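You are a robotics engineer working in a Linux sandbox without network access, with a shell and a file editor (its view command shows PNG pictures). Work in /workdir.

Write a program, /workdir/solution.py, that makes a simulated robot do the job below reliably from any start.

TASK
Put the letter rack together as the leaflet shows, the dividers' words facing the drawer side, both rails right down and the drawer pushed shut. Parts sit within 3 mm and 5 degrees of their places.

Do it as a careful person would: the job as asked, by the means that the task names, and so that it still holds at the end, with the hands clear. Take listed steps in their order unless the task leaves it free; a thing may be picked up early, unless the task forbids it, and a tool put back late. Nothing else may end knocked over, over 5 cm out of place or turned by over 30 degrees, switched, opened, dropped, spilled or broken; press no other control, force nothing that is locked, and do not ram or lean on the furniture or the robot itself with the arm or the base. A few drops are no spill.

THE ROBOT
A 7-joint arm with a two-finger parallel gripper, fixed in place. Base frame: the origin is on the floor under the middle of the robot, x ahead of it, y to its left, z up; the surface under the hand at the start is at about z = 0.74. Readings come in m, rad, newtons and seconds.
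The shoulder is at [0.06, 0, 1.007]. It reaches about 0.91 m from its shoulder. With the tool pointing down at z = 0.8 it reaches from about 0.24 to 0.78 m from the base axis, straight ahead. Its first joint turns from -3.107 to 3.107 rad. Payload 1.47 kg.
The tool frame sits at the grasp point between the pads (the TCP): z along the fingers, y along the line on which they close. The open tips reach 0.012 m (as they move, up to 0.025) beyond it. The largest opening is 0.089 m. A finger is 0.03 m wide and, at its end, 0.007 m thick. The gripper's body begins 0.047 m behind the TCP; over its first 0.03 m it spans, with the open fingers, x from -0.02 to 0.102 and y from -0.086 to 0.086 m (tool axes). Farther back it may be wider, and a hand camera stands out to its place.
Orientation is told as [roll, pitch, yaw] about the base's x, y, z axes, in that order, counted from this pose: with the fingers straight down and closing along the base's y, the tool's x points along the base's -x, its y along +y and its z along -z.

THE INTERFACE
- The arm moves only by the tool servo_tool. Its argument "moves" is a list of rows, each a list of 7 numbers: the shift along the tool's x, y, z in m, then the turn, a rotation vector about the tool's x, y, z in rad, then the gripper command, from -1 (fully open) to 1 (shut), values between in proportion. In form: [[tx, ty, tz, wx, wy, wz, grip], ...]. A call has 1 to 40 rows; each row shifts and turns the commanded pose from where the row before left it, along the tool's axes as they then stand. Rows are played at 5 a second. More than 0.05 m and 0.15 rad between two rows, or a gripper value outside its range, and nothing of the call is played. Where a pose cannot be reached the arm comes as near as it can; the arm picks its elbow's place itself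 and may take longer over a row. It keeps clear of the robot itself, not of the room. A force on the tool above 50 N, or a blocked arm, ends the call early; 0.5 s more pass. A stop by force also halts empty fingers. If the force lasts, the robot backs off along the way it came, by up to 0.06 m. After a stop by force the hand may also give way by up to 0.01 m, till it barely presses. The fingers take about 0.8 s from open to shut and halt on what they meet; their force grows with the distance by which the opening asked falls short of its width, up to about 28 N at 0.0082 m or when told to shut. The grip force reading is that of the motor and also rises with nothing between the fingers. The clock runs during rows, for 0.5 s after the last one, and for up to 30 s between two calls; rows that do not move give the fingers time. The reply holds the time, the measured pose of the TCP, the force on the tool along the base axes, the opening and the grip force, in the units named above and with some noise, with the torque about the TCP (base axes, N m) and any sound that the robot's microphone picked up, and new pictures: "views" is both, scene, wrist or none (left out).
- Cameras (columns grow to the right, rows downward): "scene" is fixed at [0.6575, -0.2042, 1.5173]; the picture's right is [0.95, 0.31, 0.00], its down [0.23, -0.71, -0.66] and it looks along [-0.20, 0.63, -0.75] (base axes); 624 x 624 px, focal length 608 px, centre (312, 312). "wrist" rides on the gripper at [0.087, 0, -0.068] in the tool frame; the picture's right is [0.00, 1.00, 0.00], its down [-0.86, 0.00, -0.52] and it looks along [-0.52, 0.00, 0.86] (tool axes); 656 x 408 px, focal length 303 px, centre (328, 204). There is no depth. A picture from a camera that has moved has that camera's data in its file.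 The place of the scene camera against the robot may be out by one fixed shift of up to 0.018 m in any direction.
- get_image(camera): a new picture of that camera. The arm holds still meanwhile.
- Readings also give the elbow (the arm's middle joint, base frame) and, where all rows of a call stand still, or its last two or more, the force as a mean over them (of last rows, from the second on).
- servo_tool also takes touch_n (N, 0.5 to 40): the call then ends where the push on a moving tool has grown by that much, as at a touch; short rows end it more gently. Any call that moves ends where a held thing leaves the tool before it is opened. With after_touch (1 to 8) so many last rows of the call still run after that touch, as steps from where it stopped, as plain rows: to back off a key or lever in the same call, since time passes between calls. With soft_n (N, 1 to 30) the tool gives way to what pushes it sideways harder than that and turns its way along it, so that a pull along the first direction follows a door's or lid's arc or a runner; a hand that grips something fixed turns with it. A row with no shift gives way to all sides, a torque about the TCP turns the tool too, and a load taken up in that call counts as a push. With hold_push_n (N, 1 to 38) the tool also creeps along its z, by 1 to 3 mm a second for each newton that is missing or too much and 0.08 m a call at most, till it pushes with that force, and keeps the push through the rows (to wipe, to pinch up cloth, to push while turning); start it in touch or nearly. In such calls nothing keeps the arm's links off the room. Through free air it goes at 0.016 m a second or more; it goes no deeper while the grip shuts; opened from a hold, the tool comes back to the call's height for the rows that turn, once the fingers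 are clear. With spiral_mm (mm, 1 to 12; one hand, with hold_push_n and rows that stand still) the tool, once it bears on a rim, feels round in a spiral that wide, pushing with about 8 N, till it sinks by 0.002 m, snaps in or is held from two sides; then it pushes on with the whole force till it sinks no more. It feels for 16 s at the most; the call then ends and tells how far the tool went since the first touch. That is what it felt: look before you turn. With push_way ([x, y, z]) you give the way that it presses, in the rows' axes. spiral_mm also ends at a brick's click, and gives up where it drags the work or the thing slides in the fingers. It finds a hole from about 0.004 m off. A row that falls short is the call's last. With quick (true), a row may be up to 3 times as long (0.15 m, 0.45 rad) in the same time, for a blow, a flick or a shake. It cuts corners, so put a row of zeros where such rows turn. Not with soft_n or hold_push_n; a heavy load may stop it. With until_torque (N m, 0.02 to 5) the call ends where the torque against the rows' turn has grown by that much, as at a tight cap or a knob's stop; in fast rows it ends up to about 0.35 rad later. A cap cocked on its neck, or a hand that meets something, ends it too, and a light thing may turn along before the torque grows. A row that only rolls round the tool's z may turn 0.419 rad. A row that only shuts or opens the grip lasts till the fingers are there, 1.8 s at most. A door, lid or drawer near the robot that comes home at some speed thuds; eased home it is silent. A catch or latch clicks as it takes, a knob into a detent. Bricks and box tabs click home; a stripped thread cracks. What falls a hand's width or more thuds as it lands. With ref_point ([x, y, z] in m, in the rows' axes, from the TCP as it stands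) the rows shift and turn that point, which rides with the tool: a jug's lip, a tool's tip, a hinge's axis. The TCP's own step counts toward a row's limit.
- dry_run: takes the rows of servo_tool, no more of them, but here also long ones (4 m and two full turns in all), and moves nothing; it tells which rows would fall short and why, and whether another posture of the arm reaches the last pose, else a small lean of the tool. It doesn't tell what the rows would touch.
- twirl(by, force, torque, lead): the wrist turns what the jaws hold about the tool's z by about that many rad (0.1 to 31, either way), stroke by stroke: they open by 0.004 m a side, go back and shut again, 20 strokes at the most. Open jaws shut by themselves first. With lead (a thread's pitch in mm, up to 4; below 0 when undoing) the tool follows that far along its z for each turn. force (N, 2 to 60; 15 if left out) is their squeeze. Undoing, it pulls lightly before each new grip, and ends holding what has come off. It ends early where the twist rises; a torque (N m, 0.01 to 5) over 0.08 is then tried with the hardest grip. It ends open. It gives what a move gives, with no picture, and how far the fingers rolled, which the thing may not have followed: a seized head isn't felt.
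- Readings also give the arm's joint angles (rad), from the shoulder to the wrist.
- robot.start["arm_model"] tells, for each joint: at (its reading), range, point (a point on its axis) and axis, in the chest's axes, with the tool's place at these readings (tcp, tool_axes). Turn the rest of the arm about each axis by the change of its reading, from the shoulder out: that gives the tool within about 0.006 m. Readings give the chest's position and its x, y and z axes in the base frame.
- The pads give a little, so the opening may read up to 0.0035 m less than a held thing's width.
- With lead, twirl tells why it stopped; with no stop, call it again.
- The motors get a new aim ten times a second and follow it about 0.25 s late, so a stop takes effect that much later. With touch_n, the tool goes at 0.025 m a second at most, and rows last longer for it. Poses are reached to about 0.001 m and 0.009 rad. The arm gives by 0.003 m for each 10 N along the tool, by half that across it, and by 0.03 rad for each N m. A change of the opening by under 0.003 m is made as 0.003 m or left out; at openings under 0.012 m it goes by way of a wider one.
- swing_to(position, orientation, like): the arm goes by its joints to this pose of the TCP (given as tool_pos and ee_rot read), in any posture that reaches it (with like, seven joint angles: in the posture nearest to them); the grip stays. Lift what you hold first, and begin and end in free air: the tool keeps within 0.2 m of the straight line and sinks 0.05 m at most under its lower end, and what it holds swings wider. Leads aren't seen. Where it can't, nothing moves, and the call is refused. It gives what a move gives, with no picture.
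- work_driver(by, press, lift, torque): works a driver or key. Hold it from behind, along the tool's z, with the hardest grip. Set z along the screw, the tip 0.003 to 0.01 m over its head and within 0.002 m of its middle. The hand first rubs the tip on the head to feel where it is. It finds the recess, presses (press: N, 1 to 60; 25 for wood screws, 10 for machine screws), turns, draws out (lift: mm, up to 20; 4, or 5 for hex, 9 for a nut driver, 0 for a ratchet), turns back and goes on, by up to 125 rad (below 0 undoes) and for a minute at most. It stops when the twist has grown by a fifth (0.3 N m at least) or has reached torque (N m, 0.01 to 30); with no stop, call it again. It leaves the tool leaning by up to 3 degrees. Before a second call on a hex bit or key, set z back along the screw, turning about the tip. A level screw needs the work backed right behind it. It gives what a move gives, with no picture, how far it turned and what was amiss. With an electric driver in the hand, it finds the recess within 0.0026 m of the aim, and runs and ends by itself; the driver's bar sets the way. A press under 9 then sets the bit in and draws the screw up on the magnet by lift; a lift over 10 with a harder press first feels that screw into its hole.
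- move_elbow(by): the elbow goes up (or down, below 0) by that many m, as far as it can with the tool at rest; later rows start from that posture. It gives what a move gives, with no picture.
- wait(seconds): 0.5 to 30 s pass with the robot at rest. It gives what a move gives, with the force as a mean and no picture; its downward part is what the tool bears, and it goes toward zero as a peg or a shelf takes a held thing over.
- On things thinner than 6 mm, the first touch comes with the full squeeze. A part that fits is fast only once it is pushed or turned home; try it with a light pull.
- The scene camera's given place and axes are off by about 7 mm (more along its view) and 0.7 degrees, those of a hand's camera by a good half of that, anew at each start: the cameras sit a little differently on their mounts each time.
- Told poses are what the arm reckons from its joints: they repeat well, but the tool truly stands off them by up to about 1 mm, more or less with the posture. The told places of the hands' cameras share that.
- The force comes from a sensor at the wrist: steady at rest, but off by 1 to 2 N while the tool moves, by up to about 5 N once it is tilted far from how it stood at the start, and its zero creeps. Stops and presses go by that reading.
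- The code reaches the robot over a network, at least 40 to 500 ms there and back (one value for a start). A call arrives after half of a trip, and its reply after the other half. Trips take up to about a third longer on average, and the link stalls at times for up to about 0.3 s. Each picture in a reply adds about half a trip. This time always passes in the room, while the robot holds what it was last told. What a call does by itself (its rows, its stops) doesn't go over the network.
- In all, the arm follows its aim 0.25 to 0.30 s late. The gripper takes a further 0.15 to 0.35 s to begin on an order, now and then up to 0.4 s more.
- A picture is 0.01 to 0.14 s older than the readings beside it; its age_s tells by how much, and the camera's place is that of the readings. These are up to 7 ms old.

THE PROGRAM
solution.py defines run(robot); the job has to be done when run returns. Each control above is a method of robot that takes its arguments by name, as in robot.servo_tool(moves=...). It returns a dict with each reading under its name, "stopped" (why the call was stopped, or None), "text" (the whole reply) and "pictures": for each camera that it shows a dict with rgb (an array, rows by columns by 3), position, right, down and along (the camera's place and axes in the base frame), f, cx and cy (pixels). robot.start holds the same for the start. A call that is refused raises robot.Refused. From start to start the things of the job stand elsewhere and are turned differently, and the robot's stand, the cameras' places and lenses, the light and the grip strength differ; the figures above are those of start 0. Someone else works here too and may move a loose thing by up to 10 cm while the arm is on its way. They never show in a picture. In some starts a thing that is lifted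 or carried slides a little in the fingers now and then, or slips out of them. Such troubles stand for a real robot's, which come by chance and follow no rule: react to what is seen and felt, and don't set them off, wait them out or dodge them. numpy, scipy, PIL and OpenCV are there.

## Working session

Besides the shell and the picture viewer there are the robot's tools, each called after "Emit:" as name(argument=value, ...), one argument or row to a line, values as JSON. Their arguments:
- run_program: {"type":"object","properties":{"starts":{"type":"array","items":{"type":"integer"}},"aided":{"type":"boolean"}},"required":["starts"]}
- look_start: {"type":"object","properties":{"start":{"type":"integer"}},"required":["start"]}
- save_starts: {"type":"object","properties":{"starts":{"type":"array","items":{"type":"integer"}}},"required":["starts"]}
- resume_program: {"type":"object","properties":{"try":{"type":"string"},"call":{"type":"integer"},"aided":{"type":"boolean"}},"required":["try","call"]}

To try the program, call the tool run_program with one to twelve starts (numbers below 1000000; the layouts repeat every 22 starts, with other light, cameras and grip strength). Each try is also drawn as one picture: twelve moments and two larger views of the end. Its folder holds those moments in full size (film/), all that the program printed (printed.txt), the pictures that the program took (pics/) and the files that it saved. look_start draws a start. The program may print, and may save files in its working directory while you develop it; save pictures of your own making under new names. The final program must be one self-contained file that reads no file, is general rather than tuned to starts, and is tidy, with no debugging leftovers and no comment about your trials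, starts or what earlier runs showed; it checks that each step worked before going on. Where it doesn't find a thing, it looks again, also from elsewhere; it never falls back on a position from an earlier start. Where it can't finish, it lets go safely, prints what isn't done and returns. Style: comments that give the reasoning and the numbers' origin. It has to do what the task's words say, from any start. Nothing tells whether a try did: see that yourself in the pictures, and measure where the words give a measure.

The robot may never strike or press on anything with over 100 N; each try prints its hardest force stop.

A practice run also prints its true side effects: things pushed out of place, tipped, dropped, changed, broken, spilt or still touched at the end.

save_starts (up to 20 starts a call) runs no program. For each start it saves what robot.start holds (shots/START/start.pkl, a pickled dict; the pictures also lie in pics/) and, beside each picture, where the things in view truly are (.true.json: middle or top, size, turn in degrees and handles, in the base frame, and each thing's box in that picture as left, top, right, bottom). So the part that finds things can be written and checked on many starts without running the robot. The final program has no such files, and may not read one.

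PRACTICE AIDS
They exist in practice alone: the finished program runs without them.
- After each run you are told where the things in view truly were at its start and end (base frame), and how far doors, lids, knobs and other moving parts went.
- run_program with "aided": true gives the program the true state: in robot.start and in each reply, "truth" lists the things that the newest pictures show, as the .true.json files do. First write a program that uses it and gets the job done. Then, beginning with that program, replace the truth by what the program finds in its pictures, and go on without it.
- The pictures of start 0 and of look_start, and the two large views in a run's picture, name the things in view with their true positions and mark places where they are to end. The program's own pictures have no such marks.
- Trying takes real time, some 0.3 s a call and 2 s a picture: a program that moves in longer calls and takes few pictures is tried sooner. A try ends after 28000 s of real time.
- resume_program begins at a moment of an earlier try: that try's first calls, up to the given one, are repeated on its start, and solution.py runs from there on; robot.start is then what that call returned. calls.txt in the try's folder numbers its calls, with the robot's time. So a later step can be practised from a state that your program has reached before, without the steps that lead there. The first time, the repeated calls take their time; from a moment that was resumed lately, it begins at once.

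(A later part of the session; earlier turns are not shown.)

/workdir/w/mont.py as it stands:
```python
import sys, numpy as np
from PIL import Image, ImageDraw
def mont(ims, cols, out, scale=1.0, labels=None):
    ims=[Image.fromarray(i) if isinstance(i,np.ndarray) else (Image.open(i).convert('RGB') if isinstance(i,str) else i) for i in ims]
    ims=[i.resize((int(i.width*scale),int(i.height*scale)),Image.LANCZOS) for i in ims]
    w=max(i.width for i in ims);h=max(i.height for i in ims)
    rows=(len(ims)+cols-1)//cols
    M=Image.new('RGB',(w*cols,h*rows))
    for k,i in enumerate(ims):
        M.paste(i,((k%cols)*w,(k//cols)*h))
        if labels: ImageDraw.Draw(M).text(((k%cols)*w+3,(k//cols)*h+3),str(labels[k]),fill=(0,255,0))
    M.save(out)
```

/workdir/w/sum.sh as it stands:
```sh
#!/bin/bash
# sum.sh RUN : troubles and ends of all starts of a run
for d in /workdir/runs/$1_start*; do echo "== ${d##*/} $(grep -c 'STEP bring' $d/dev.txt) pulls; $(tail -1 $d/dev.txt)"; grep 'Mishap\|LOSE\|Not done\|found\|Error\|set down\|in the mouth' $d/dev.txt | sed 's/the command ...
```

Emit:
run_program(
  starts=[22,23,24,25],
)

```text
start 22: the program ran to its end; ended at 922 s after 335 calls; force stops 0; side effects: none; picture: runs/020_start22/film.png
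truly, at the start (base frame, m): letter rack base middle [0.561, 0.433, 0.761], turned -20.0 degrees; red divider middle [0.319, 0.574, 0.784], turned -48.0 degrees; yellow divider middle [0.278, 0.537, 0.794], turned -48.0 degrees; green divider middle [0.401, 0.647, 0.804], turned -48.0 degrees; blue divider middle [0.36, 0.61, 0.814], turned -48.0 degrees; notched rail middle [0.665, 0.264, 0.766], turned 42.0 degrees; notched rail middle [0.698, 0.227, 0.766], turned 42.0 degrees; pen cup middle [0.811, 0.227, 0.783], turned -48.0 degrees; stamp drawer middle [0.719, 0.145, 0.759], turned -48.0 degrees; divider tray middle [0.349, 0.6, 0.749], turned -48.0 degrees
truly, at the end (base frame, m): letter rack base middle [0.419, 0.303, 0.761], turned -69.0 degrees; red divider middle [0.365, 0.319, 0.807], turned -69.0 degrees; yellow divider middle [0.393, 0.33, 0.817], turned -69.0 degrees; green divider middle [0.421, 0.341, 0.827], turned -69.0 degrees; blue divider middle [0.449, 0.352, 0.837], turned -69.0 degrees; notched rail middle [0.433, 0.27, 0.802], turned 21.0 degrees; notched rail middle [0.382, 0.4, 0.802], turned 21.0 degrees; pen cup middle [0.47, 0.231, 0.812], turned -33.0 degrees; stamp drawer middle [0.419, 0.211, 0.761], turned -69.0 degrees; fittings tray middle [0.723, 0.222, 0.749], turned -48.0 degrees

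start 23: the program ran to its end; ended at 718 s after 239 calls; force stops 0; side effects: none; picture: runs/020_start23/film.png
truly, at the start (base frame, m): letter rack base middle [0.683, 0.002, 0.761], turned -141.0 degrees; red divider middle [0.618, 0.302, 0.784], turned -106.0 degrees; yellow divider middle [0.565, 0.317, 0.794], turned -106.0 degrees; green divider middle [0.724, 0.272, 0.804], turned -106.0 degrees; blue divider middle [0.671, 0.287, 0.814], turned -106.0 degrees; notched rail middle [0.676, -0.21, 0.766], turned 1.0 degrees; notched rail middle [0.677, -0.26, 0.766], turned 1.0 degrees; pen cup middle [0.763, -0.334, 0.783], turned -89.0 degrees; stamp drawer middle [0.639, -0.336, 0.759], turned -89.0 degrees; divider tray middle [0.656, 0.291, 0.749], turned -106.0 degrees
truly, at the end (base frame, m): letter rack base middle [0.621, -0.029, 0.761], turned -149.0 degrees; red divider middle [0.628, 0.028, 0.807], turned -148.0 degrees; yellow divider middle [0.644, 0.002, 0.817], turned -148.0 degrees; green divider middle [0.659, -0.024, 0.827], turned -148.0 degrees; blue divider middle [0.675, -0.049, 0.837], turned -148.0 degrees; notched rail middle [0.592, -0.048, 0.802], turned 122.0 degrees; notched rail middle [0.711, 0.026, 0.802], turned 122.0 degrees; pen cup middle [0.56, -0.091, 0.812], turned -73.0 degrees; stamp drawer middle [0.531, -0.044, 0.761], turned -149.0 degrees; fittings tray middle [0.692, -0.28, 0.749], turned -89.0 degrees; leaflet middle [0.948, -0.03, 0.873], turned -94.0 degrees; divider tray middle [0.633, 0.284, 0.749], turned -104.0 degrees

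start 24: the program ran to its end; ended at 1042 s after 329 calls; force stops 0; side effects: none; picture: runs/020_start24/film.png
truly, at the start (base frame, m): letter rack base middle [0.536, 0.372, 0.761], turned 56.0 degrees; red divider middle [0.364, 0.519, 0.784], turned -49.0 degrees; yellow divider middle [0.323, 0.483, 0.794], turned -49.0 degrees; green divider middle [0.448, 0.591, 0.804], turned -49.0 degrees; blue divider middle [0.406, 0.555, 0.814], turned -49.0 degrees; notched rail middle [0.716, 0.232, 0.766], turned 31.0 degrees; notched rail middle [0.742, 0.19, 0.766], turned 31.0 degrees; pen cup middle [0.853, 0.169, 0.783], turned -59.0 degrees; stamp drawer middle [0.747, 0.105, 0.759], turned -59.0 degrees
truly, at the end (base frame, m): letter rack base middle [0.479, 0.31, 0.761], turned 59.0 degrees; red divider middle [0.5, 0.257, 0.807], turned 59.0 degrees; yellow divider middle [0.474, 0.273, 0.817], turned 59.0 degrees; green divider middle [0.449, 0.288, 0.827], turned 59.0 degrees; blue divider middle [0.423, 0.303, 0.837], turned 59.0 degrees; notched rail middle [0.497, 0.34, 0.802], turned 149.0 degrees; notched rail middle [0.426, 0.22, 0.802], turned 149.0 degrees; pen cup middle [0.506, 0.394, 0.812], turned 70.0 degrees; stamp drawer middle [0.552, 0.366, 0.761], turned 59.0 degrees; divider tray middle [0.385, 0.533, 0.749], turned -49.0 degrees; leaflet middle [0.774, 0.561, 0.873], turned -40.0 degrees; fittings tray middle [0.765, 0.18, 0.749], turned -59.0 degrees

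start 25: the program ran to its end; ended at 1279 s after 413 calls; force stops 0; side effects: none; picture: runs/020_start25/film.png
truly, at the start (base frame, m): letter rack base middle [0.528, 0.364, 0.761], turned -140.0 degrees; red divider middle [0.317, 0.56, 0.784], turned -27.0 degrees; yellow divider middle [0.293, 0.511, 0.794], turned -27.0 degrees; green divider middle [0.366, 0.659, 0.804], turned -27.0 degrees; blue divider middle [0.342, 0.61, 0.814], turned -27.0 degrees; notched rail middle [0.664, 0.274, 0.766], turned 45.0 degrees; notched rail middle [0.7, 0.239, 0.766], turned 45.0 degrees; pen cup middle [0.813, 0.245, 0.783], turned -45.0 degrees; stamp drawer middle [0.724, 0.158, 0.759], turned -45.0 degrees; divider tray middle [0.335, 0.596, 0.749], turned -27.0 degrees
truly, at the end (base frame, m): letter rack base middle [0.476, 0.238, 0.761], turned -110.0 degrees; red divider middle [0.446, 0.287, 0.807], turned -110.0 degrees; yellow divider middle [0.474, 0.276, 0.817], turned -110.0 degrees; green divider middle [0.502, 0.266, 0.827], turned -110.0 degrees; blue divider middle [0.53, 0.255, 0.837], turned -110.0 degrees; notched rail middle [0.512, 0.337, 0.802], turned 159.0 degrees; notched rail middle [0.464, 0.206, 0.802], turned 159.0 degrees; pen cup middle [0.465, 0.151, 0.812], turned -35.0 degrees; stamp drawer middle [0.415, 0.17, 0.761], turned -110.0 degrees; fittings tray middle [0.724, 0.235, 0.749], turned -45.0 degrees
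```

```bash
cd /workdir && w/sum.sh 020; cat runs/020_start23/dev.txt | cut -c1-170
```

```text
== 020_start22 4 pulls; 335 real 889 cpu 48 sim 922 FINISHED
 18   LOSE base  [559.688 433.529   0.   ]
 18 Mishap: the fingers did not find the base's recess
 28   found base [-55.886 -57.513   0.011] 0.011267383205115777 0.10360500110229792
245 Mishap: the drawer does not find its way in
247   set down at [0.449 0.121 0.739] 0.0 [ 0.292  0.394  0.774  0.08  -0.34   0.229]
251   set down [0.537 0.338 3.773 0.107 0.128 0.071] [0.17 0.05 0.56]
== 020_start23 1 pulls; 239 real 681 cpu 38 sim 717 FINISHED
== 020_start24 5 pulls; 329 real 1020 cpu 78 sim 1042 FINISHED
234   LOSE base  [479.121 310.121   1.348]
234 Mishap: the base is not where it was
242   found base [ 0.488  0.115 -0.731] 0.6169340162253123 0.13537627567578223
242   set down at [0.543 0.07  0.739] 0.0 [ 0.158  0.478  0.774 -0.215 -0.271 -0.682]
246   set down [ 0.603 -0.053  1.206 -0.041  0.157 -0.161] [0.36 0.15 0.44]
260   LOSE base  [478.533 310.569   1.244]
260 Mishap: the base is not where it was
268   found base [ 0.947 -0.53  -0.617] 0.6268502684787514 0.19868511829821853
268   set down at [0.543 0.07  0.739] 0.0 [ 0.159  0.478  0.775 -0.217 -0.27  -0.682]
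272   set down [-1.523 -1.225  1.297 -0.136  0.408 -0.114] [0.13 0.07 0.74]
== 020_start25 3 pulls; 413 real 1207 cpu 90 sim 1279 FINISHED
 20   found blue divider [19.273  4.245  7.689] 7.688872832091298 0.0986362012975101
 78 Mishap: the green divider was stopped on its way down
 80   set down at [0.551 0.061 0.739] 0.0 [0.123 0.496 0.853 0.014 0.007 0.238]
 84   set down [ 0.105 -0.18  20.293 -0.124 -0.336  0.19 ] [-0.16 -0.01  1.49]
109 Mishap: the green divider does not find its way in
111   set down at [0.551 0.061 0.739] 0.0 [ 0.124  0.494  0.854  0.003 -0.003  0.227]
115   set down [-1.223 -0.356  4.912 -0.169 -0.078  0.215] [-0.19  0.04  0.99]
144   LOSE yellow divider  [277.007 478.319   8.81 ]
144 Mishap: the yellow divider is not where it was
153   found yellow divider [ 7.419 -7.986 -1.327] 7.4826427821237385 0.02770507544555798
169   LOSE red divider  [317.379 563.386   7.917]
176   found red divider [ 16.123 -15.172  -0.798] 7.118738458592122 0.07713542594508811
311 Mishap: the drawer does not find its way in
313   set down at [0.301 0.336 0.739] 0.0 [ 0.973  0.403  0.775 -0.248 -0.242 -0.808]
317   set down [-0.054  0.158  6.317  0.128 -0.094 -0.136] [ 0.03  0.13 -0.33]
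330   LOSE base  [417.598 250.143   0.15 ]
330 Mishap: the base did not come along
338   found base [-8.118  9.167  0.77 ] 0.9202608713572147 0.03921496419967142
348   LOSE base  [477.717 248.673   0.92 ]
348 Mishap: the base did not come along
356   found base [ -1.603 -10.002  -0.318] 0.6017824693753671 0.24660831518438137
  0 STEP find_all t 0.0
  7   confirm base: [0.69 0.35] 0.93
 13   calibrate 0.95 [-0.5 -2.7 -1.5  0.5 -3.7  5.7 -0.6] table 0.7396
 13   confirm fittings tray: [0.6  0.23 0.2 ] 0.81
 13   confirm blue divider: [0.46] 0.82
 13   confirm green divider: [0.61] 0.94
 13   confirm yellow divider: [0.61] 0.79
 13   confirm red divider: [0.48] 0.74
 13   confirm first rail: [0.42 0.42] 0.90
 13   confirm second rail: [0.42] 0.79
 13   confirm drawer: [0.43 0.16 0.08] 0.91
 13   confirm pen cup: [0.64 0.11] 0.79
 13 STEP place_tray t 38.8
 13 STEP bring_base t 38.8
 13   pull 1: (-77-21j) cost 2 gone 80
 18   pin True 0.43610362458712526
 19     pulled stopped in row 21: t [ 0.  -0.1 -0.1] [-64.9 -14.1   0.1]
 20     pulled None [7.4 5.5 6.7] [-16.6  -5.5   0.2]
 24   confirm base: [0.75 0.36] 0.97
 24   against the guess [ 3.972 -0.107  0.017  0.02   0.031  3.697]
 24 STEP fetch blue divider t 81.5
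 24   room 5.0 [ 0.44   0.675  0.883  0.002 -0.002  0.859]
 27     measure blue divider 0.82 (1: 0.82) [-0.845  0.01  -0.016  0.067 -0.108 -0.075]
 29     measure blue divider 0.84 (1: 0.84) [ 0.282  0.075  0.168 -0.026 -0.027 -0.019]
 29   words 0.334 seen 1.00 side -1.0
 31   took blue divider: opening 6.1 [ 0.1  -0.03 -0.01] [-0.631  0.137  0.478  0.274 -0.141  0.314]
 32 STEP put_divider blue divider t 100.4
 34     measure blue divider 0.82 (1: 0.82) [ 0.245  0.031 -0.02  -0.074 -0.056 -0.172]
 34     measure base 0.96 (1: 0.96) [-0.381 -0.114  0.4   -0.004  0.041  0.125]
 36     measure blue divider 0.74 (1: 0.74) [ 0.096 -0.061 -0.022 -0.031 -0.039 -0.038]
 36     measure base 0.93 (1: 0.93) [ 0.365 -0.057  0.747 -0.006  0.058 -0.062]
 40   at the end [-0.344 -0.429  0.555  0.015  0.603 -0.212] True [1.11 0.97 0.37]
 41   in [ 1.005 -0.293  2.367 -0.1    0.16  -0.213] False [2.31 1.77 5.87]
 44     measure base 0.93 (1: 0.93) [ 0.08  -0.067  0.489  0.005  0.058  0.051]
 44   CHECK blue divider 0.81 [ 1.294  0.089 -0.48  -0.087  0.252 -0.125]
 44 STEP shift_tray [-0.027 -0.011  0.   ] t 145.5
 47     measure yellow divider 0.79 (1: 0.79) [ 0.256 -0.283  0.177 -0.124 -0.099 -0.03 ]
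 50     measure yellow divider 0.87 (1: 0.87) [ 0.243 -0.041  0.032  0.066 -0.029  0.027]
 52   took yellow divider: opening 6.1 [-0.04  0.03  0.02] [-0.202  0.235  0.655 -0.035  0.205  0.12 ]
 53   tray shifted [-26.641 -10.948   0.   ] None [2.6 0.8 1.1] [0.09, -0.13, 0.14] 0.0061
 60     measure green divider 0.83 (7: 0.22) [ 6.402 -2.978 -0.233 -0.01  -0.132  1.452]
 60     measure yellow divider 0.79 (1: 0.79) [ 0.031 -1.211 -0.013  0.403  0.008  0.534]
 60     measure red divider 0.72 (1: 0.72) [ 3.18  -2.559 -0.37   0.071 -0.011  1.163]
 60 STEP fetch green divider t 181.9
 60   room 4.3 [0.394 0.695 0.862 0.004 0.001 0.928]
 63     measure green divider 0.80 (1: 0.80) [-0.744  0.42   0.491  0.163 -0.089 -0.066]
 66     measure green divider 0.83 (1: 0.83) [ 0.328 -0.266  0.396 -0.003 -0.101 -0.002]
 66   words 0.251 seen 1.00 side -1.0
 68   took green divider: opening 6.1 [0.   0.1  0.27] [ 0.157  0.299  0.322 -0.013 -0.218 -0.067]
 69 STEP put_divider green divider t 201.5
 71     measure green divider 0.88 (1: 0.88) [ 0.098  0.152 -0.016 -0.045 -0.005 -0.097]
 71     measure base 0.88 (1: 0.88) [-0.308  0.087  0.865 -0.092  0.151 -0.117]
 73     measure green divider 0.88 (1: 0.88) [-0.035 -0.04  -0.002 -0.026  0.006 -0.031]
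 73     measure base 0.83 (1: 0.83) [-0.024 -0.049  0.886 -0.144  0.126 -0.019]
 80   at the end [-0.364  0.245  0.682  0.047  0.421  0.138] True [ 1.7   0.59 -0.21]
 81   in [0.407 0.51  1.286 0.186 0.265 0.011] False [3.8  2.39 3.79]
 84     measure base 0.91 (1: 0.91) [-0.071  0.263  0.349 -0.057  0.175 -0.094]
 84   CHECK green divider 0.89 [ 0.145  0.458  0.138  0.017 -0.011  0.128]
 84 STEP fetch yellow divider t 241.2
 84   room 4.4 [0.568 0.57  0.842 0.001 0.005 0.74 ]
 87     measure yellow divider 0.81 (1: 0.81) [-0.839  0.876 -0.177  0.246  0.193 -0.083]
 90     measure yellow divider 0.87 (1: 0.87) [ 0.054 -0.288  0.013 -0.184  0.033 -0.   ]
 90   words 0.234 seen 1.00 side -1.0
 92   took yellow divider: opening 6.1 [0.3  0.01 0.16] [ 0.457 -0.472  0.576 -0.115  0.274  0.278]
 93 STEP put_divider yellow divider t 263.3
 95     measure yellow divider 0.90 (1: 0.90) [-0.101  0.086 -0.01  -0.117 -0.037 -0.111]
 95     measure base 0.82 (1: 0.82) [ 0.379 -0.13   0.747 -0.191  0.092 -0.023]
 97     measure yellow divider 0.87 (1: 0.87) [ 0.008  0.008 -0.005 -0.01  -0.025  0.023]
 97     measure base 0.77 (1: 0.77) [-0.049  0.138  0.488 -0.213  0.2    0.033]
100   at the end [-0.513 -0.128  0.989  0.09   0.366 -0.131] True [1.4  0.78 0.24]
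101   in [-0.104  0.217  1.2    0.083  0.266  0.366] False [3.   1.38 3.34]
104     measure base 0.85 (1: 0.85) [-0.028  0.024  0.561 -0.157  0.121  0.   ]
104   CHECK yellow divider 0.92 [0.255 0.104 0.391 0.096 0.012 0.246]
104 STEP fetch red divider t 306.1
104   room 3.9 [0.503 0.61  0.822 0.001 0.003 0.814]
108     measure red divider 0.76 (1: 0.76) [-0.724  0.693  0.172  0.334  0.164  0.075]
110     measure red divider 0.81 (1: 0.81) [-0.044 -0.049 -0.115 -0.11  -0.014  0.011]
110   words 0.265 seen 1.00 side -1.0
112   took red divider: opening 6.1 [ 0.18 -0.03 -0.1 ] [-0.086 -0.222  0.402  0.166 -0.117 -0.067]
113 STEP put_divider red divider t 329.5
115     measure red divider 0.87 (1: 0.87) [ 0.008  0.026 -0.032 -0.14  -0.036 -0.195]
115     measure base 0.87 (1: 0.87) [-0.107  0.457  0.948 -0.17   0.152  0.237]
117     measure red divider 0.86 (1: 0.86) [ 0.026 -0.068 -0.003 -0.08  -0.019 -0.03 ]
117     measure base 0.78 (1: 0.78) [ 0.244 -0.587  1.251 -0.177  0.052 -0.156]
123   at the end [-0.273  0.281  0.469  0.162  0.224  0.047] True [ 1.13  0.9  -0.52]
124   in [-0.146  0.263  0.254 -0.044  0.411 -0.196] False [3.63 2.4  1.48]
127     measure base 0.80 (1: 0.80) [-0.151  0.361  0.939  0.004  0.064  0.1  ]
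127   CHECK red divider 0.91 [ 0.135  0.085 -0.126  0.017 -0.32  -0.058]
127 STEP fetch first rail t 367.0
127   room 2.8 [-0.378  0.703  0.796 -0.012 -0.005  0.397]
132     measure first rail 0.81 (1: 0.81) [0.711 0.491 0.151 0.37  0.074 0.044]
134     measure first rail 0.85 (1: 0.85) [-0.415 -0.054  0.107 -0.069  0.095 -0.056]
136   took first rail: opening 6.1 [-0.02  0.01 -0.07] [0.042 0.432 0.046 0.143 0.184 0.02 ]
137 STEP put_rail first rail t 393.8
139     measure first rail 0.79 (1: 0.79) [-0.375 -0.17   0.016  0.165 -0.012 -0.122]
139     measure base 0.75 (1: 0.75) [ 0.541 -0.844  0.775 -0.151  0.026  0.095]
141     measure first rail 0.73 (1: 0.73) [-0.    -0.122  0.005 -0.013 -0.     0.043]
141     measure base 0.76 (1: 0.76) [ 0.086  0.155  1.194 -0.042 -0.006 -0.108]
145     left 0.0 push -0.2 slide [0. 0. 0.] [-0.03 -0.01 -0.16]
145   in [ 0.093 -0.197  1.432  0.031  0.098  0.16 ] None [-0.03 -0.01 -0.16]
149   pressed -0.7293415552450426 False [-0.95  0.01  4.96]
151     measure base 0.77 (1: 0.77) [-0.14  -0.392  0.798 -0.122  0.017  0.151]
151   CHECK first rail 0.86 [ 0.209 -0.17  -0.026 -0.026  0.02   0.05 ]
151 STEP fetch second rail t 449.2
151   room 3.0 [-0.311  0.685  0.796 -0.018 -0.006  0.33 ]
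156     measure second rail 0.89 (1: 0.89) [ 0.823  0.524  0.931  0.439  0.139 -0.146]
158     measure second rail 0.87 (1: 0.87) [-0.364 -0.151 -0.267  0.027 -0.054 -0.01 ]
160   took second rail: opening 6.1 [0.   0.05 0.07] [-0.18  -0.067  0.213 -0.089 -0.125  0.192]
161 STEP put_rail second rail t 477.7
163     measure second rail 0.78 (1: 0.78) [-0.003 -0.136  0.001  0.138  0.004 -0.243]
163     measure base 0.78 (1: 0.78) [-0.304  0.264  0.61  -0.088  0.094 -0.007]
165     measure second rail 0.64 (1: 0.64) [ 0.026 -0.138  0.006  0.054 -0.003  0.222]
165     measure base 0.75 (1: 0.75) [ 0.038 -0.034  0.545 -0.091 -0.004 -0.034]
170     left 2.4 push 0.8 slide [0. 0. 0.] [-0.21  0.29  0.76]
171     left 1.4 push -0.2 slide [0. 0. 0.] [ 0.    0.16 -0.17]
172     left 0.4 push -0.2 slide [0. 0. 0.] [-0.02  0.11 -0.18]
173     left 0.0 push -0.1 slide [0. 0. 0.] [ 0.08 -0.06 -0.07]
173   in [-0.086 -0.251  0.499 -0.041 -0.033 -0.179] None [ 0.08 -0.06 -0.07]
177   pressed -0.4566926631231212 False [-1.89  1.54  7.48]
179     measure base 0.79 (1: 0.79) [-0.366  0.145  0.832 -0.08  -0.006 -0.044]
179   CHECK second rail 0.89 [ 0.056 -0.399  0.01  -0.183  0.002 -0.058]
179 STEP fetch drawer t 530.8
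179   room 4.3 [-0.536  0.659  0.781  0.184 -0.297  0.554]
184     measure drawer 0.81 (1: 0.81) [-0.181 -0.027  0.034  0.015 -0.004  0.094]
186     measure drawer 0.85 (1: 0.85) [-0.24   0.     0.212  0.019 -0.009  0.005]
188   took drawer: opening 49.9 [0.11 0.18 0.04] [ 0.352 -0.467 -0.981  0.02  -0.044  0.306]
189 STEP put_drawer drawer t 559.5
191     measure drawer 0.54 (1: 0.54) [ 0.197  0.226  0.103 -0.001  0.084  0.125]
191     measure base 0.72 (1: 0.72) [ 0.441  0.991  0.54  -0.033 -0.044  0.008]
193     measure drawer 0.58 (1: 0.58) [-0.016 -0.435 -0.039 -0.002  0.128 -0.021]
193     measure base 0.66 (1: 0.66) [-0.08  -0.208  0.772 -0.044 -0.077  0.22 ]
199   entered [ -0.044 -74.508   0.855  -0.034   0.074  -0.408] [ 0.07  0.08 -1.37]
200   in [ -0.173 -43.355   0.404   0.081   0.127  -0.273] False [ 0.17  0.08 -0.37]
202 STEP shut_drawer drawer t 603.5
206   shut [-0.678 -0.905  0.335 -0.356 -0.153  0.255] True [-0.23  0.78 -0.07]
210     measure base 0.87 (1: 0.87) [ 0.035 -0.207  0.658  0.041  0.003 -0.115]
210   CHECK drawer 0.91 [-0.269 -0.228 -0.119  0.193 -0.031 -0.07 ]
210 STEP fetch pen cup t 632.4
210   room 5.0 [-0.443  0.776  0.813  0.    -0.262 -0.   ]
214     measure pen cup 0.88 (1: 0.88) [-0.633 -0.733  0.492 -0.183  0.095  0.609]
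216     measure pen cup 0.92 (1: 0.92) [ 0.295  0.535  0.801 -0.127  0.075 -0.089]
218   took pen cup: opening 48.0 [0.24 0.02 0.92] [-0.08  -0.249 -0.236  0.06  -0.165 -0.115]
219 STEP put_cup pen cup t 659.0
221     measure pen cup 0.83 (1: 0.83) [-0.16  -0.039  0.264  0.386  0.044  0.025]
221     measure base 0.81 (1: 0.81) [-0.217  0.242  0.997 -0.134 -0.001  0.226]
223     measure pen cup 0.87 (1: 0.87) [ 0.046 -0.023  0.095 -0.043  0.042  0.041]
223     measure base 0.76 (1: 0.76) [ 0.314  0.186  1.264 -0.102 -0.08  -0.167]
230   in [ 0.458 -0.095  0.196 -0.181  0.184 -0.138] True [0.05 0.25 0.93]
233     measure base 0.80 (1: 0.80) [-0.571 -0.291  0.611 -0.064  0.078  0.156]
233   CHECK pen cup 0.86 [-0.122  0.261  0.809 -0.048 -0.043 -0.   ]
233 STEP check_all t 696.5
239     measure base 0.86 (1: 0.86) [ 0.627 -0.171  0.766  0.048 -0.062 -0.112]
239   CHECK blue divider 0.87 [-0.081  0.179 -0.072  0.002  0.043 -0.095]
239     measure base 0.87 (1: 0.87) [-0.002  0.021  0.722  0.05  -0.061 -0.012]
239   CHECK green divider 0.83 [-0.172  0.128  0.001  0.008  0.058  0.054]
239     measure base 0.85 (1: 0.85) [-0.     0.009  0.719  0.056 -0.06  -0.01 ]
239   CHECK yellow divider 0.95 [0.077 0.002 0.188 0.037 0.027 0.083]
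239     measure base 0.86 (1: 0.86) [-0.049  0.075  0.67   0.04  -0.057 -0.023]
239   CHECK red divider 0.92 [-0.044 -0.046  0.044  0.146  0.052  0.181]
239     measure base 0.86 (1: 0.86) [ 0.108 -0.175  0.738  0.035 -0.095  0.055]
239   CHECK first rail 0.92 [ 0.285  0.277  0.079  0.132  0.036 -0.069]
239     measure base 0.86 (1: 0.86) [-0.081  0.094  0.762  0.055 -0.057 -0.031]
239   CHECK second rail 0.89 [ 0.19   0.003 -0.277  0.058  0.096  0.06 ]
239     measure base 0.87 (1: 0.87) [ 0.061 -0.037  0.731  0.051 -0.071  0.034]
239   CHECK drawer 0.88 [-0.577  0.029 -0.183  0.196 -0.082 -0.084]
239     measure base 0.87 (1: 0.87) [-0.036 -0.054  0.659  0.047  0.031 -0.029]
239   CHECK pen cup 0.86 [-0.339  0.31   0.725  0.206  0.133 -0.   ]
239 real 681 cpu 38 sim 717 FINISHED
```

```bash
cd /workdir && ls runs/020_start22 | grep -v check_ ; ls runs/020_start22/film | head -20; sed -n '/^2[34][0-9]/p' runs/020_start22/dev.txt | cut -c1-170; echo; sed -n '/^2[23][0-9]/p' runs/020_start24/dev.txt | cut -c1-170
```

```text
calls.txt
dev.txt
film
film.png
log.pkl
pics
printed.txt
solution.py
00_0s.png
01_25s.png
02_71s.png
03_96s.png
04_145s.png
05_185s.png
06_282s.png
07_370s.png
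08_528s.png
09_653s.png
10_857s.png
11_922s.png
230 STEP put_drawer drawer t 628.1
232     measure drawer 0.56 (1: 0.56) [-0.087  0.494 -0.081 -0.009 -0.001 -0.192]
232     measure base 0.73 (1: 0.73) [-0.019  0.951  0.166  0.132 -0.091  0.058]
234     measure drawer 0.50 (1: 0.50) [-0.199 -0.078 -0.095 -0.007 -0.032  0.319]
234     measure base 0.68 (1: 0.68) [-0.123 -0.33   0.235 -0.159 -0.014 -0.236]
238     left 4.5 push 2.4 slide [0. 0. 0.] [-1.23 -2.08  0.49]
239     left 4.5 push 2.6 slide (0, 0, 1.5) [-1.55 -2.12 -0.96]
240     left 4.5 push 3.9 slide (0, 0, -1.5) [-2.8  -2.73  1.22]
241     left 4.5 push 4.2 slide (2, 0, -1.5) [-3.52 -2.55  0.96]
242     left 4.5 push 2.5 slide (2, 0, 1.5) [-1.77 -1.77 -0.72]
243     left 4.5 push 3.7 slide (-2, 0, 1.5) [-1.25 -3.75 -0.09]
244     left 4.5 push 5.4 slide (-2, 0, -1.5) [-3.13 -4.35  1.96]
245 Mishap: the drawer does not find its way in
247 STEP set_down drawer t 672.5
247   set down at [0.449 0.121 0.739] 0.0 [ 0.292  0.394  0.774  0.08  -0.34   0.229]

220     measure base 0.72 (1: 0.72) [-0.1    0.164  1.842 -0.081  0.129 -0.079]
220   CHECK second rail 0.71 [-0.081 -0.233  0.021  0.095  0.001  0.069]
220 STEP fetch drawer t 617.6
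220   room 4.3 [ 0.141  0.685  0.78   0.139 -0.32   0.409]
225     measure drawer 0.66 (19: 0.66) [-1.956 -0.055  0.292  0.01   0.002 -0.478]
227     measure drawer 0.79 (1: 0.79) [-0.816 -0.371  0.814  0.031 -0.009  0.215]
229   took drawer: opening 50.0 [ 0.21 -0.29  1.05] [ 1.145  0.208  0.305 -0.002 -0.157  0.043]
230 STEP put_drawer drawer t 644.5
232     measure drawer 0.43 (1: 0.43) [ 0.201  0.019  0.172  0.006 -0.137 -0.199]
232     measure base 0.45 (19: 0.45) [-0.043  0.267  0.958 -0.093 -0.132 -0.41 ]
234     measure drawer 0.58 (1: 0.58) [ 0.058  0.001  0.152  0.029 -0.083  0.131]
234     measure base 0.34 (19: 0.34) [-0.016 -0.539  1.348 -0.052 -0.175  0.487]
234   LOSE base  [479.121 310.121   1.348]
234 Mishap: the base is not where it was
236 STEP find base t 669.1
```

```bash
cd /workdir && awk '$1<=180 || ($1>=290 && $1<=365)' runs/020_start25/dev.txt | grep -v 'CHECK\|confirm' | cut -c1-150
```

```text
  0 STEP find_all t 0.0
 13   calibrate 0.93 [-1.7 -1.1 -1.5  1.6 -2.6 -2.8 -2.4] table 0.7394
 13 STEP find blue divider t 36.9
 20   found blue divider [19.273  4.245  7.689] 7.688872832091298 0.0986362012975101
 20 STEP place_tray t 65.1
 20 STEP bring_base t 65.1
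 20   pull 1: (-21-77j) cost 2 gone 80
 25   pin True 0.8640649021736113
 26     pulled None [2.  9.  8.2] [-21.  -83.5   0. ]
 30   against the guess [ 0.384  0.725  0.118  0.044 -0.012  4.395]
 30 STEP fetch blue divider t 103.4
 30   room 5.0 [1.138 0.672 0.882 0.    0.    1.539]
 33     measure blue divider 0.84 (1: 0.84) [-0.931  0.175  0.193  0.039  0.125  0.127]
 35     measure blue divider 0.73 (1: 0.73) [ 0.272 -0.254  0.165 -0.075  0.014 -0.055]
 35   words 0.403 seen 1.00 side -1.0
 37   took blue divider: opening 5.9 [-0.21 -0.19  0.21] [-0.494 -0.271  1.482  0.136  0.148  0.238]
 38 STEP put_divider blue divider t 120.8
 40     measure blue divider 0.79 (1: 0.79) [ 0.653  0.105  0.004 -0.043 -0.003 -0.081]
 40     measure base 0.98 (1: 0.98) [-0.8   -0.188  0.322 -0.005  0.019 -0.001]
 42     measure blue divider 0.73 (1: 0.73) [-0.596  0.065 -0.005  0.117 -0.022 -0.007]
 42     measure base 0.97 (1: 0.97) [ 0.335 -0.231  0.324 -0.006  0.085 -0.016]
 46   at the end [-0.169  0.158  0.495 -0.16   0.242  0.043] True [ 1.58  1.37 -0.59]
 47   in [ 0.348 -0.328  0.875 -0.206  0.028 -0.071] False [2.18 1.47 5.11]
 50     measure base 0.96 (1: 0.96) [-0.305  0.137  0.573 -0.006  0.062  0.011]
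 50 STEP shift_tray [-0.016 -0.035  0.   ] t 160.7
 53     measure yellow divider 0.83 (2: 0.44) [ 5.319 -0.284 -0.376 -0.205  0.007 -0.334]
 56     measure yellow divider 0.88 (1: 0.88) [ 0.01   0.012 -0.06   0.063  0.035  0.022]
 58   took yellow divider: opening 5.9 [-0.15 -0.2   0.48] [ 0.015  0.652  0.231  0.069 -0.016  0.256]
 59   tray shifted [-16.103 -34.684   0.   ] None [1.9 2.8 1. ] [0.25, -0.19, -0.01] 0.0059
 66     measure green divider 0.81 (6: 0.49) [-0.691 -4.017 -0.194  0.173 -0.005 -0.309]
 66     measure yellow divider 0.93 (1: 0.93) [-0.395 -2.053  0.165  0.462  0.145 -0.173]
 66     measure red divider 0.82 (6: 0.39) [ 0.104 -4.151 -0.165 -0.038  0.059 -0.476]
 66 STEP fetch green divider t 199.2
 66   room 3.8 [1.135 0.693 0.862 0.002 0.002 1.537]
 69     measure green divider 0.82 (1: 0.82) [-0.59   0.122  0.606  0.177  0.02  -0.03 ]
 72     measure green divider 0.83 (1: 0.83) [ 0.083 -0.165 -0.09  -0.031 -0.059 -0.005]
 72   words 0.285 seen 1.00 side -1.0
 74   took green divider: opening 5.9 [-0.17 -0.3   0.42] [-0.011 -0.028  0.618  0.179 -0.181 -0.259]
 75 STEP put_divider green divider t 219.3
 77     measure green divider 0.58 (1: 0.58) [ 1.779  0.913 -0.     0.845  0.006 -0.697]
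 77     measure base 0.87 (1: 0.87) [ 0.053 -0.028  0.292  0.009  0.181 -0.018]
 78 Mishap: the green divider was stopped on its way down
 80 STEP set_down green divider t 243.4
 80   set down at [0.551 0.061 0.739] 0.0 [0.123 0.496 0.853 0.014 0.007 0.238]
 84   set down [ 0.105 -0.18  20.293 -0.124 -0.336  0.19 ] [-0.16 -0.01  1.49]
 86 STEP fetch green divider t 277.3
 86   room 4.0 [0.124 0.495 0.854 0.001 0.006 0.228]
 89     measure green divider 0.89 (1: 0.89) [-2.02   0.336  0.486  0.088  0.263  0.738]
 92     measure green divider 0.88 (1: 0.88) [-0.071 -0.035  0.192  0.019  0.022  0.037]
 94   took green divider: opening 5.9 [-0.01 -0.63  0.89] [ 0.401 -0.029 -0.097  0.095  0.165  0.074]
 95 STEP put_divider green divider t 295.5
 97     measure green divider 0.69 (1: 0.69) [-0.055  0.118 -0.025 -0.06  -0.01  -0.063]
 97     measure base 0.88 (1: 0.88) [ 0.274  0.123  0.445  0.002  0.143 -0.008]
 99     measure green divider 0.64 (1: 0.64) [-0.001  0.067 -0.029  0.177 -0.017 -0.04 ]
 99     measure base 0.83 (1: 0.83) [-0.157 -0.225  0.401 -0.013  0.168 -0.018]
102     left 1.3 push 2.4 slide [0. 0. 0.] [-0.63 -0.81  2.4 ]
103     left 1.3 push 3.3 slide (0, 2, 0) [-1.51 -0.21  3.29]
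104     left 1.3 push 2.6 slide (0, -2, 0) [ 0.74 -1.3   2.58]
105     left 1.3 push 3.5 slide (0, 3.5, 0) [-1.85 -0.09  3.49]
106     left 1.3 push 3.0 slide (0, -3.5, 0) [ 1.03 -2.77  3.  ]
107     left 1.3 push 3.7 slide (0, 5, 0) [-1.79  0.17  3.73]
108     left 1.3 push 1.2 slide (0, -5, 0) [ 2.97 -2.54  1.2 ]
109     left 0.3 push 3.1 slide (0, -5, 0) [ 1.74 -3.74  3.11]
109 Mishap: the green divider does not find its way in
111 STEP set_down green divider t 362.0
111   set down at [0.551 0.061 0.739] 0.0 [ 0.124  0.494  0.854  0.003 -0.003  0.227]
115   set down [-1.223 -0.356  4.912 -0.169 -0.078  0.215] [-0.19  0.04  0.99]
117 STEP fetch green divider t 398.5
117   room 4.0 [0.125 0.494 0.854 0.005 0.002 0.228]
121     measure green divider 0.93 (1: 0.93) [-0.087  0.001  0.589  0.26   0.17   0.183]
124     measure green divider 0.90 (1: 0.90) [ 0.015  0.026  0.384  0.107 -0.013  0.001]
126   took green divider: opening 5.9 [-0.2  -0.2   0.56] [ 0.168  0.302 -0.289 -0.089 -0.195  0.083]
127 STEP put_divider green divider t 417.6
129     measure green divider 0.79 (1: 0.79) [-0.04   0.023  0.003 -0.058 -0.012 -0.136]
129     measure base 0.84 (1: 0.84) [-0.035  0.183  0.182 -0.017  0.12   0.006]
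131     measure green divider 0.75 (1: 0.75) [-0.037  0.005  0.007  0.059  0.007 -0.03 ]
131     measure base 0.85 (1: 0.85) [-0.007 -0.097  0.659  0.007  0.203  0.027]
137   at the end [-0.411  0.249  1.151 -0.134  0.544 -0.038] True [1.35 1.14 0.28]
138   in [ 0.446  0.679  1.206  0.108  0.387 -0.152] False [2.75 2.84 3.78]
141     measure base 0.86 (1: 0.86) [-0.287 -0.052  0.715  0.05   0.237  0.046]
141 STEP shift_tray [ 0.016  0.035 -0.   ] t 470.6
144     measure yellow divider 0.19 (19: 0.19) [-0.312  0.787  1.047  0.145 -0.002 -0.445]
144   LOSE yellow divider  [277.007 478.319   8.81 ]
144 Mishap: the yellow divider is not where it was
146 STEP find yellow divider t 482.8
153   found yellow divider [ 7.419 -7.986 -1.327] 7.4826427821237385 0.02770507544555798
153 STEP shift_tray [ 0.016  0.035 -0.   ] t 499.4
156     measure yellow divider 0.86 (1: 0.86) [ 0.223  0.037  0.758 -0.06  -0.005 -0.069]
159     measure yellow divider 0.90 (1: 0.90) [0.058 0.095 0.037 0.077 0.025 0.026]
161   took yellow divider: opening 5.9 [-0.04 -0.25  0.35] [ 0.132 -0.005  0.415 -0.132  0.421  0.225]
162   tray shifted [16.103 34.684 -0.   ] None [-1.3 -2.4  0.8] [-0.07, -0.02, 0.0] 0.0059
169     measure yellow divider 0.93 (1: 0.93) [ 0.164  1.395  0.058  0.701 -0.254 -0.076]
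169     measure red divider 0.32 (19: 0.32) [ 0.611  1.573  0.038 -0.006 -0.023  0.055]
169   LOSE red divider  [317.379 563.386   7.917]
169 STEP find red divider t 542.6
176   found red divider [ 16.123 -15.172  -0.798] 7.118738458592122 0.07713542594508811
176 STEP review t 563.0
290     measure drawer 0.90 (1: 0.90) [ 0.204 -0.156  0.024  0.02  -0.028 -0.182]
292     measure drawer 0.86 (1: 0.86) [-0.532 -0.101  0.382  0.01  -0.02   0.198]
294   took drawer: opening 49.9 [-0.26 -0.3   0.51] [ 0.07  -0.336 -0.33  -0.068 -0.149 -0.053]
295 STEP put_drawer drawer t 904.4
298     measure drawer 0.38 (1: 0.38) [-0.266  0.798 -0.031 -0.014 -0.119  0.353]
298     measure base 0.64 (1: 0.64) [ 0.42   0.321  0.217  0.096 -0.013 -0.309]
300     measure drawer 0.35 (1: 0.35) [ 0.001 -0.072 -0.03  -0.003 -0.081  0.157]
300     measure base 0.55 (1: 0.55) [ 0.092  0.393  0.099  0.097 -0.072  0.026]
303     left 4.8 push 2.8 slide [0. 0. 0.] [-1.82  2.15 -0.06]
304     left 4.8 push 3.4 slide (0, 0, 1.5) [-2.78  2.01 -1.19]
305     left 4.8 push 3.1 slide (0, 0, -1.5) [-2.46  1.93  0.91]
306     left 4.8 push 3.4 slide (2, 0, -1.5) [-1.8   3.23  0.22]
307     left 4.8 push 1.9 slide (2, 0, 1.5) [ 0.32  3.51 -1.64]
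308     left 3.8 push 3.3 slide (2, 0, 1.5) [-1.33  3.71 -0.93]
309     left 3.8 push 3.8 slide (-2, 0, 1.5) [-3.83  1.32  0.03]
310     left 3.8 push 3.8 slide (-2, 0, -1.5) [-3.05  2.33  1.32]
311 Mishap: the drawer does not find its way in
313 STEP set_down drawer t 964.2
313   set down at [0.301 0.336 0.739] 0.0 [ 0.973  0.403  0.775 -0.248 -0.242 -0.808]
317   set down [-0.054  0.158  6.317  0.128 -0.094 -0.136] [ 0.03  0.13 -0.33]
319 STEP bring_base t 978.3
319   pull 1: (-50-87j) cost 32 gone 100
319   pull 2: (-116-31j) cost 18 gone 220
325   pin True 0.43527327583292585
326     pulled None [9.4 2.7 2.4] [-121.1  -31.8    0.1]
330   LOSE base  [417.598 250.143   0.15 ]
330 Mishap: the base did not come along
331 STEP find base t 1021.0
338   found base [-8.118  9.167  0.77 ] 0.9202608713572147 0.03921496419967142
338 STEP bring_base t 1037.0
338   pull 1: (116-31j) cost 6 gone 120
343   pin True -0.2447437479506931
344     pulled None [-7.5  0.3  4.9] [124.3 -33.5   0.1]
348   LOSE base  [477.717 248.673   0.92 ]
348 Mishap: the base did not come along
349 STEP find base t 1080.3
356   found base [ -1.603 -10.002  -0.318] 0.6017824693753671 0.24660831518438137
356 STEP fetch drawer t 1096.5
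356   room 4.3 [ 0.972  0.404  0.775 -0.253 -0.244 -0.8  ]
360     measure drawer 0.90 (1: 0.90) [-0.3   -0.74   0.111  0.004  0.007 -0.49 ]
362     measure drawer 0.86 (1: 0.86) [ 0.364 -0.121  0.308  0.005  0.014 -0.02 ]
364   took drawer: opening 49.9 [-0.36 -0.38  0.32] [ 0.577  0.258 -0.417 -0.254 -0.142  0.275]
365 STEP put_drawer drawer t 1129.1
```

View /workdir/runs/020_start25/film.png

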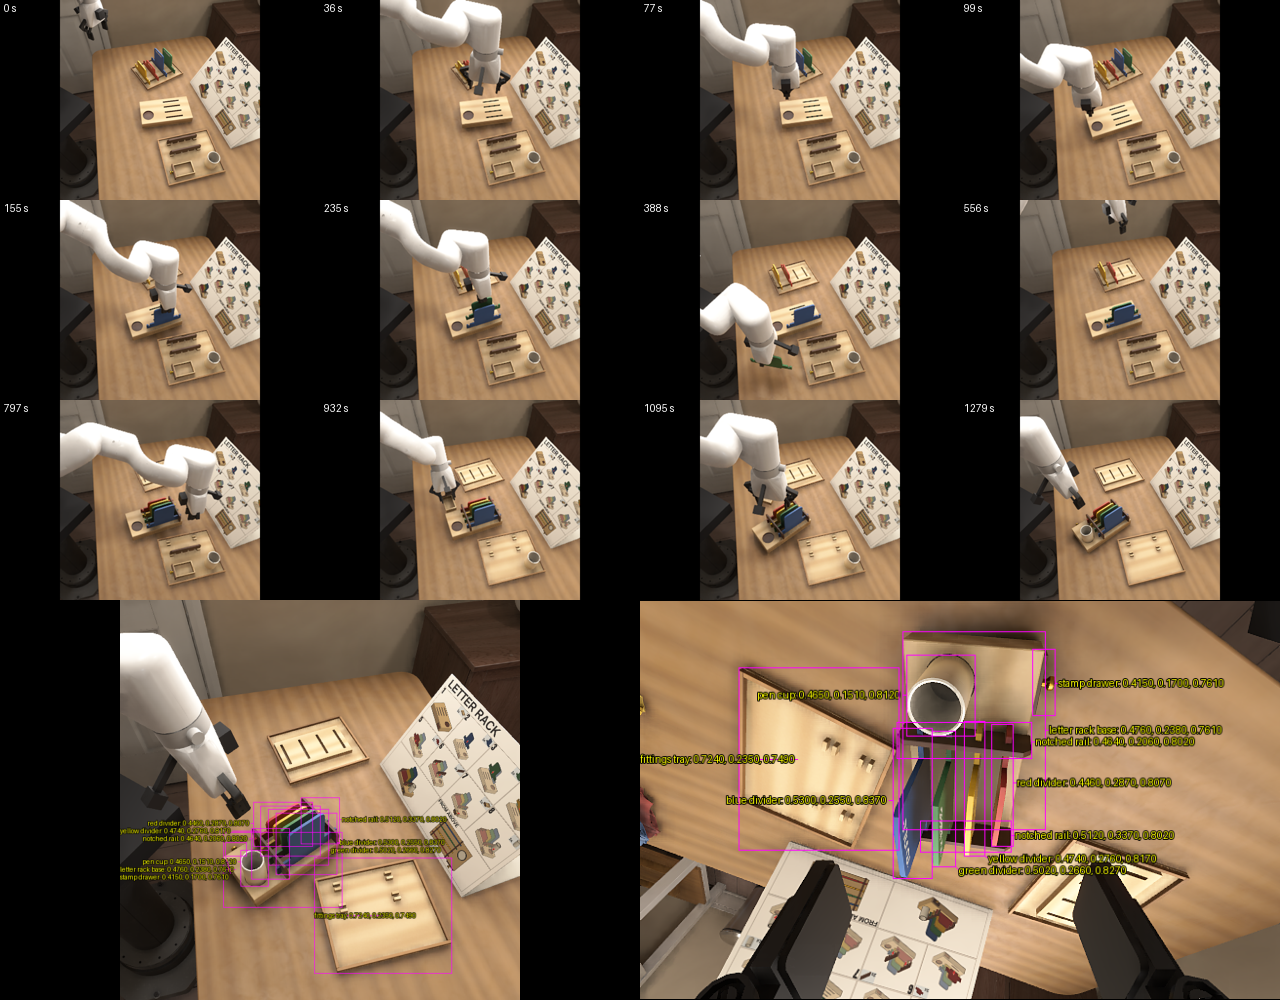

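```bash
cd /workdir && cat w/showfit.py w/lib.py && cd w && python showfit.py 25@020 77:0,97:0,298:0,300:0
```

```text
# python showfit.py START call[:k],call.. [scale] [crop]  -> overlay of the (k-th/last) fit made at that call
from ctx import *
L,J,view,state=load(*sys.argv[1].split('@')); ims=[]
for c in sys.argv[2].split(','):
    c,_,w=c.partition(':')
    f=state(int(c),int(w or -1),'after')
    for v in f['views']: ims.append(overlay(J.eyes,view(v),[t for t in J.things if t.name in f['loose']],int(sys.argv[3]) if len(sys.argv)>3 else 1,len(sys.argv)>4))
save(*ims)
import sys,glob,time
src=''.join(open(f).read() for f in sorted(glob.glob('/workdir/src/[a-y]_*.py')))
exec(compile(src,'/workdir/w/_all.py','exec')); open('/workdir/w/_all.py','w').write(src)
import pickle
from mont import mont
DOWN=pose(np.diag([-1.,1,-1]))
def toolpose(r): return pose(Rotation.from_euler('xyz',r['ee_rot']).as_matrix(),r['tool_pos'])@DOWN
def tpose(t): return shift(*t['centre'][:2],t['foot_top_z'][0])@turn(z=t['yaw']*DEG)
def overlay(eyes,view,things,scale=1,crop=False):
    im=np.clip(view.rgb*[160,125,90],0,255).astype(np.uint8); im=cv2.resize(im,None,fx=scale,fy=scale,interpolation=cv2.INTER_CUBIC); allp=[]
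    for t in things:
        idx,n,miss,c=eyes.match(view,t,list(set(things+eyes.things)),1.5)
        px=eyes.project(view,carry(t.place(view.tool),t.shape.points[idx]))[0]; allp+=list(px)
        for p,m,k in zip(px,miss,c):
            col=(0,255,0) if abs(m)<.7 and k>.05 else ((255,0,0) if k>.05 else (255,0,255))
            cv2.circle(im,tuple(((p+.5)*scale-.5).round().astype(int)),int(scale>=3),col,-1)
    if crop and allp:
        lo=np.maximum((np.min(allp,0)-12)*scale,0).astype(int); hi=((np.max(allp,0)+12)*scale).astype(int); im=im[lo[1]:hi[1],lo[0]:hi[0]]
    return im
```

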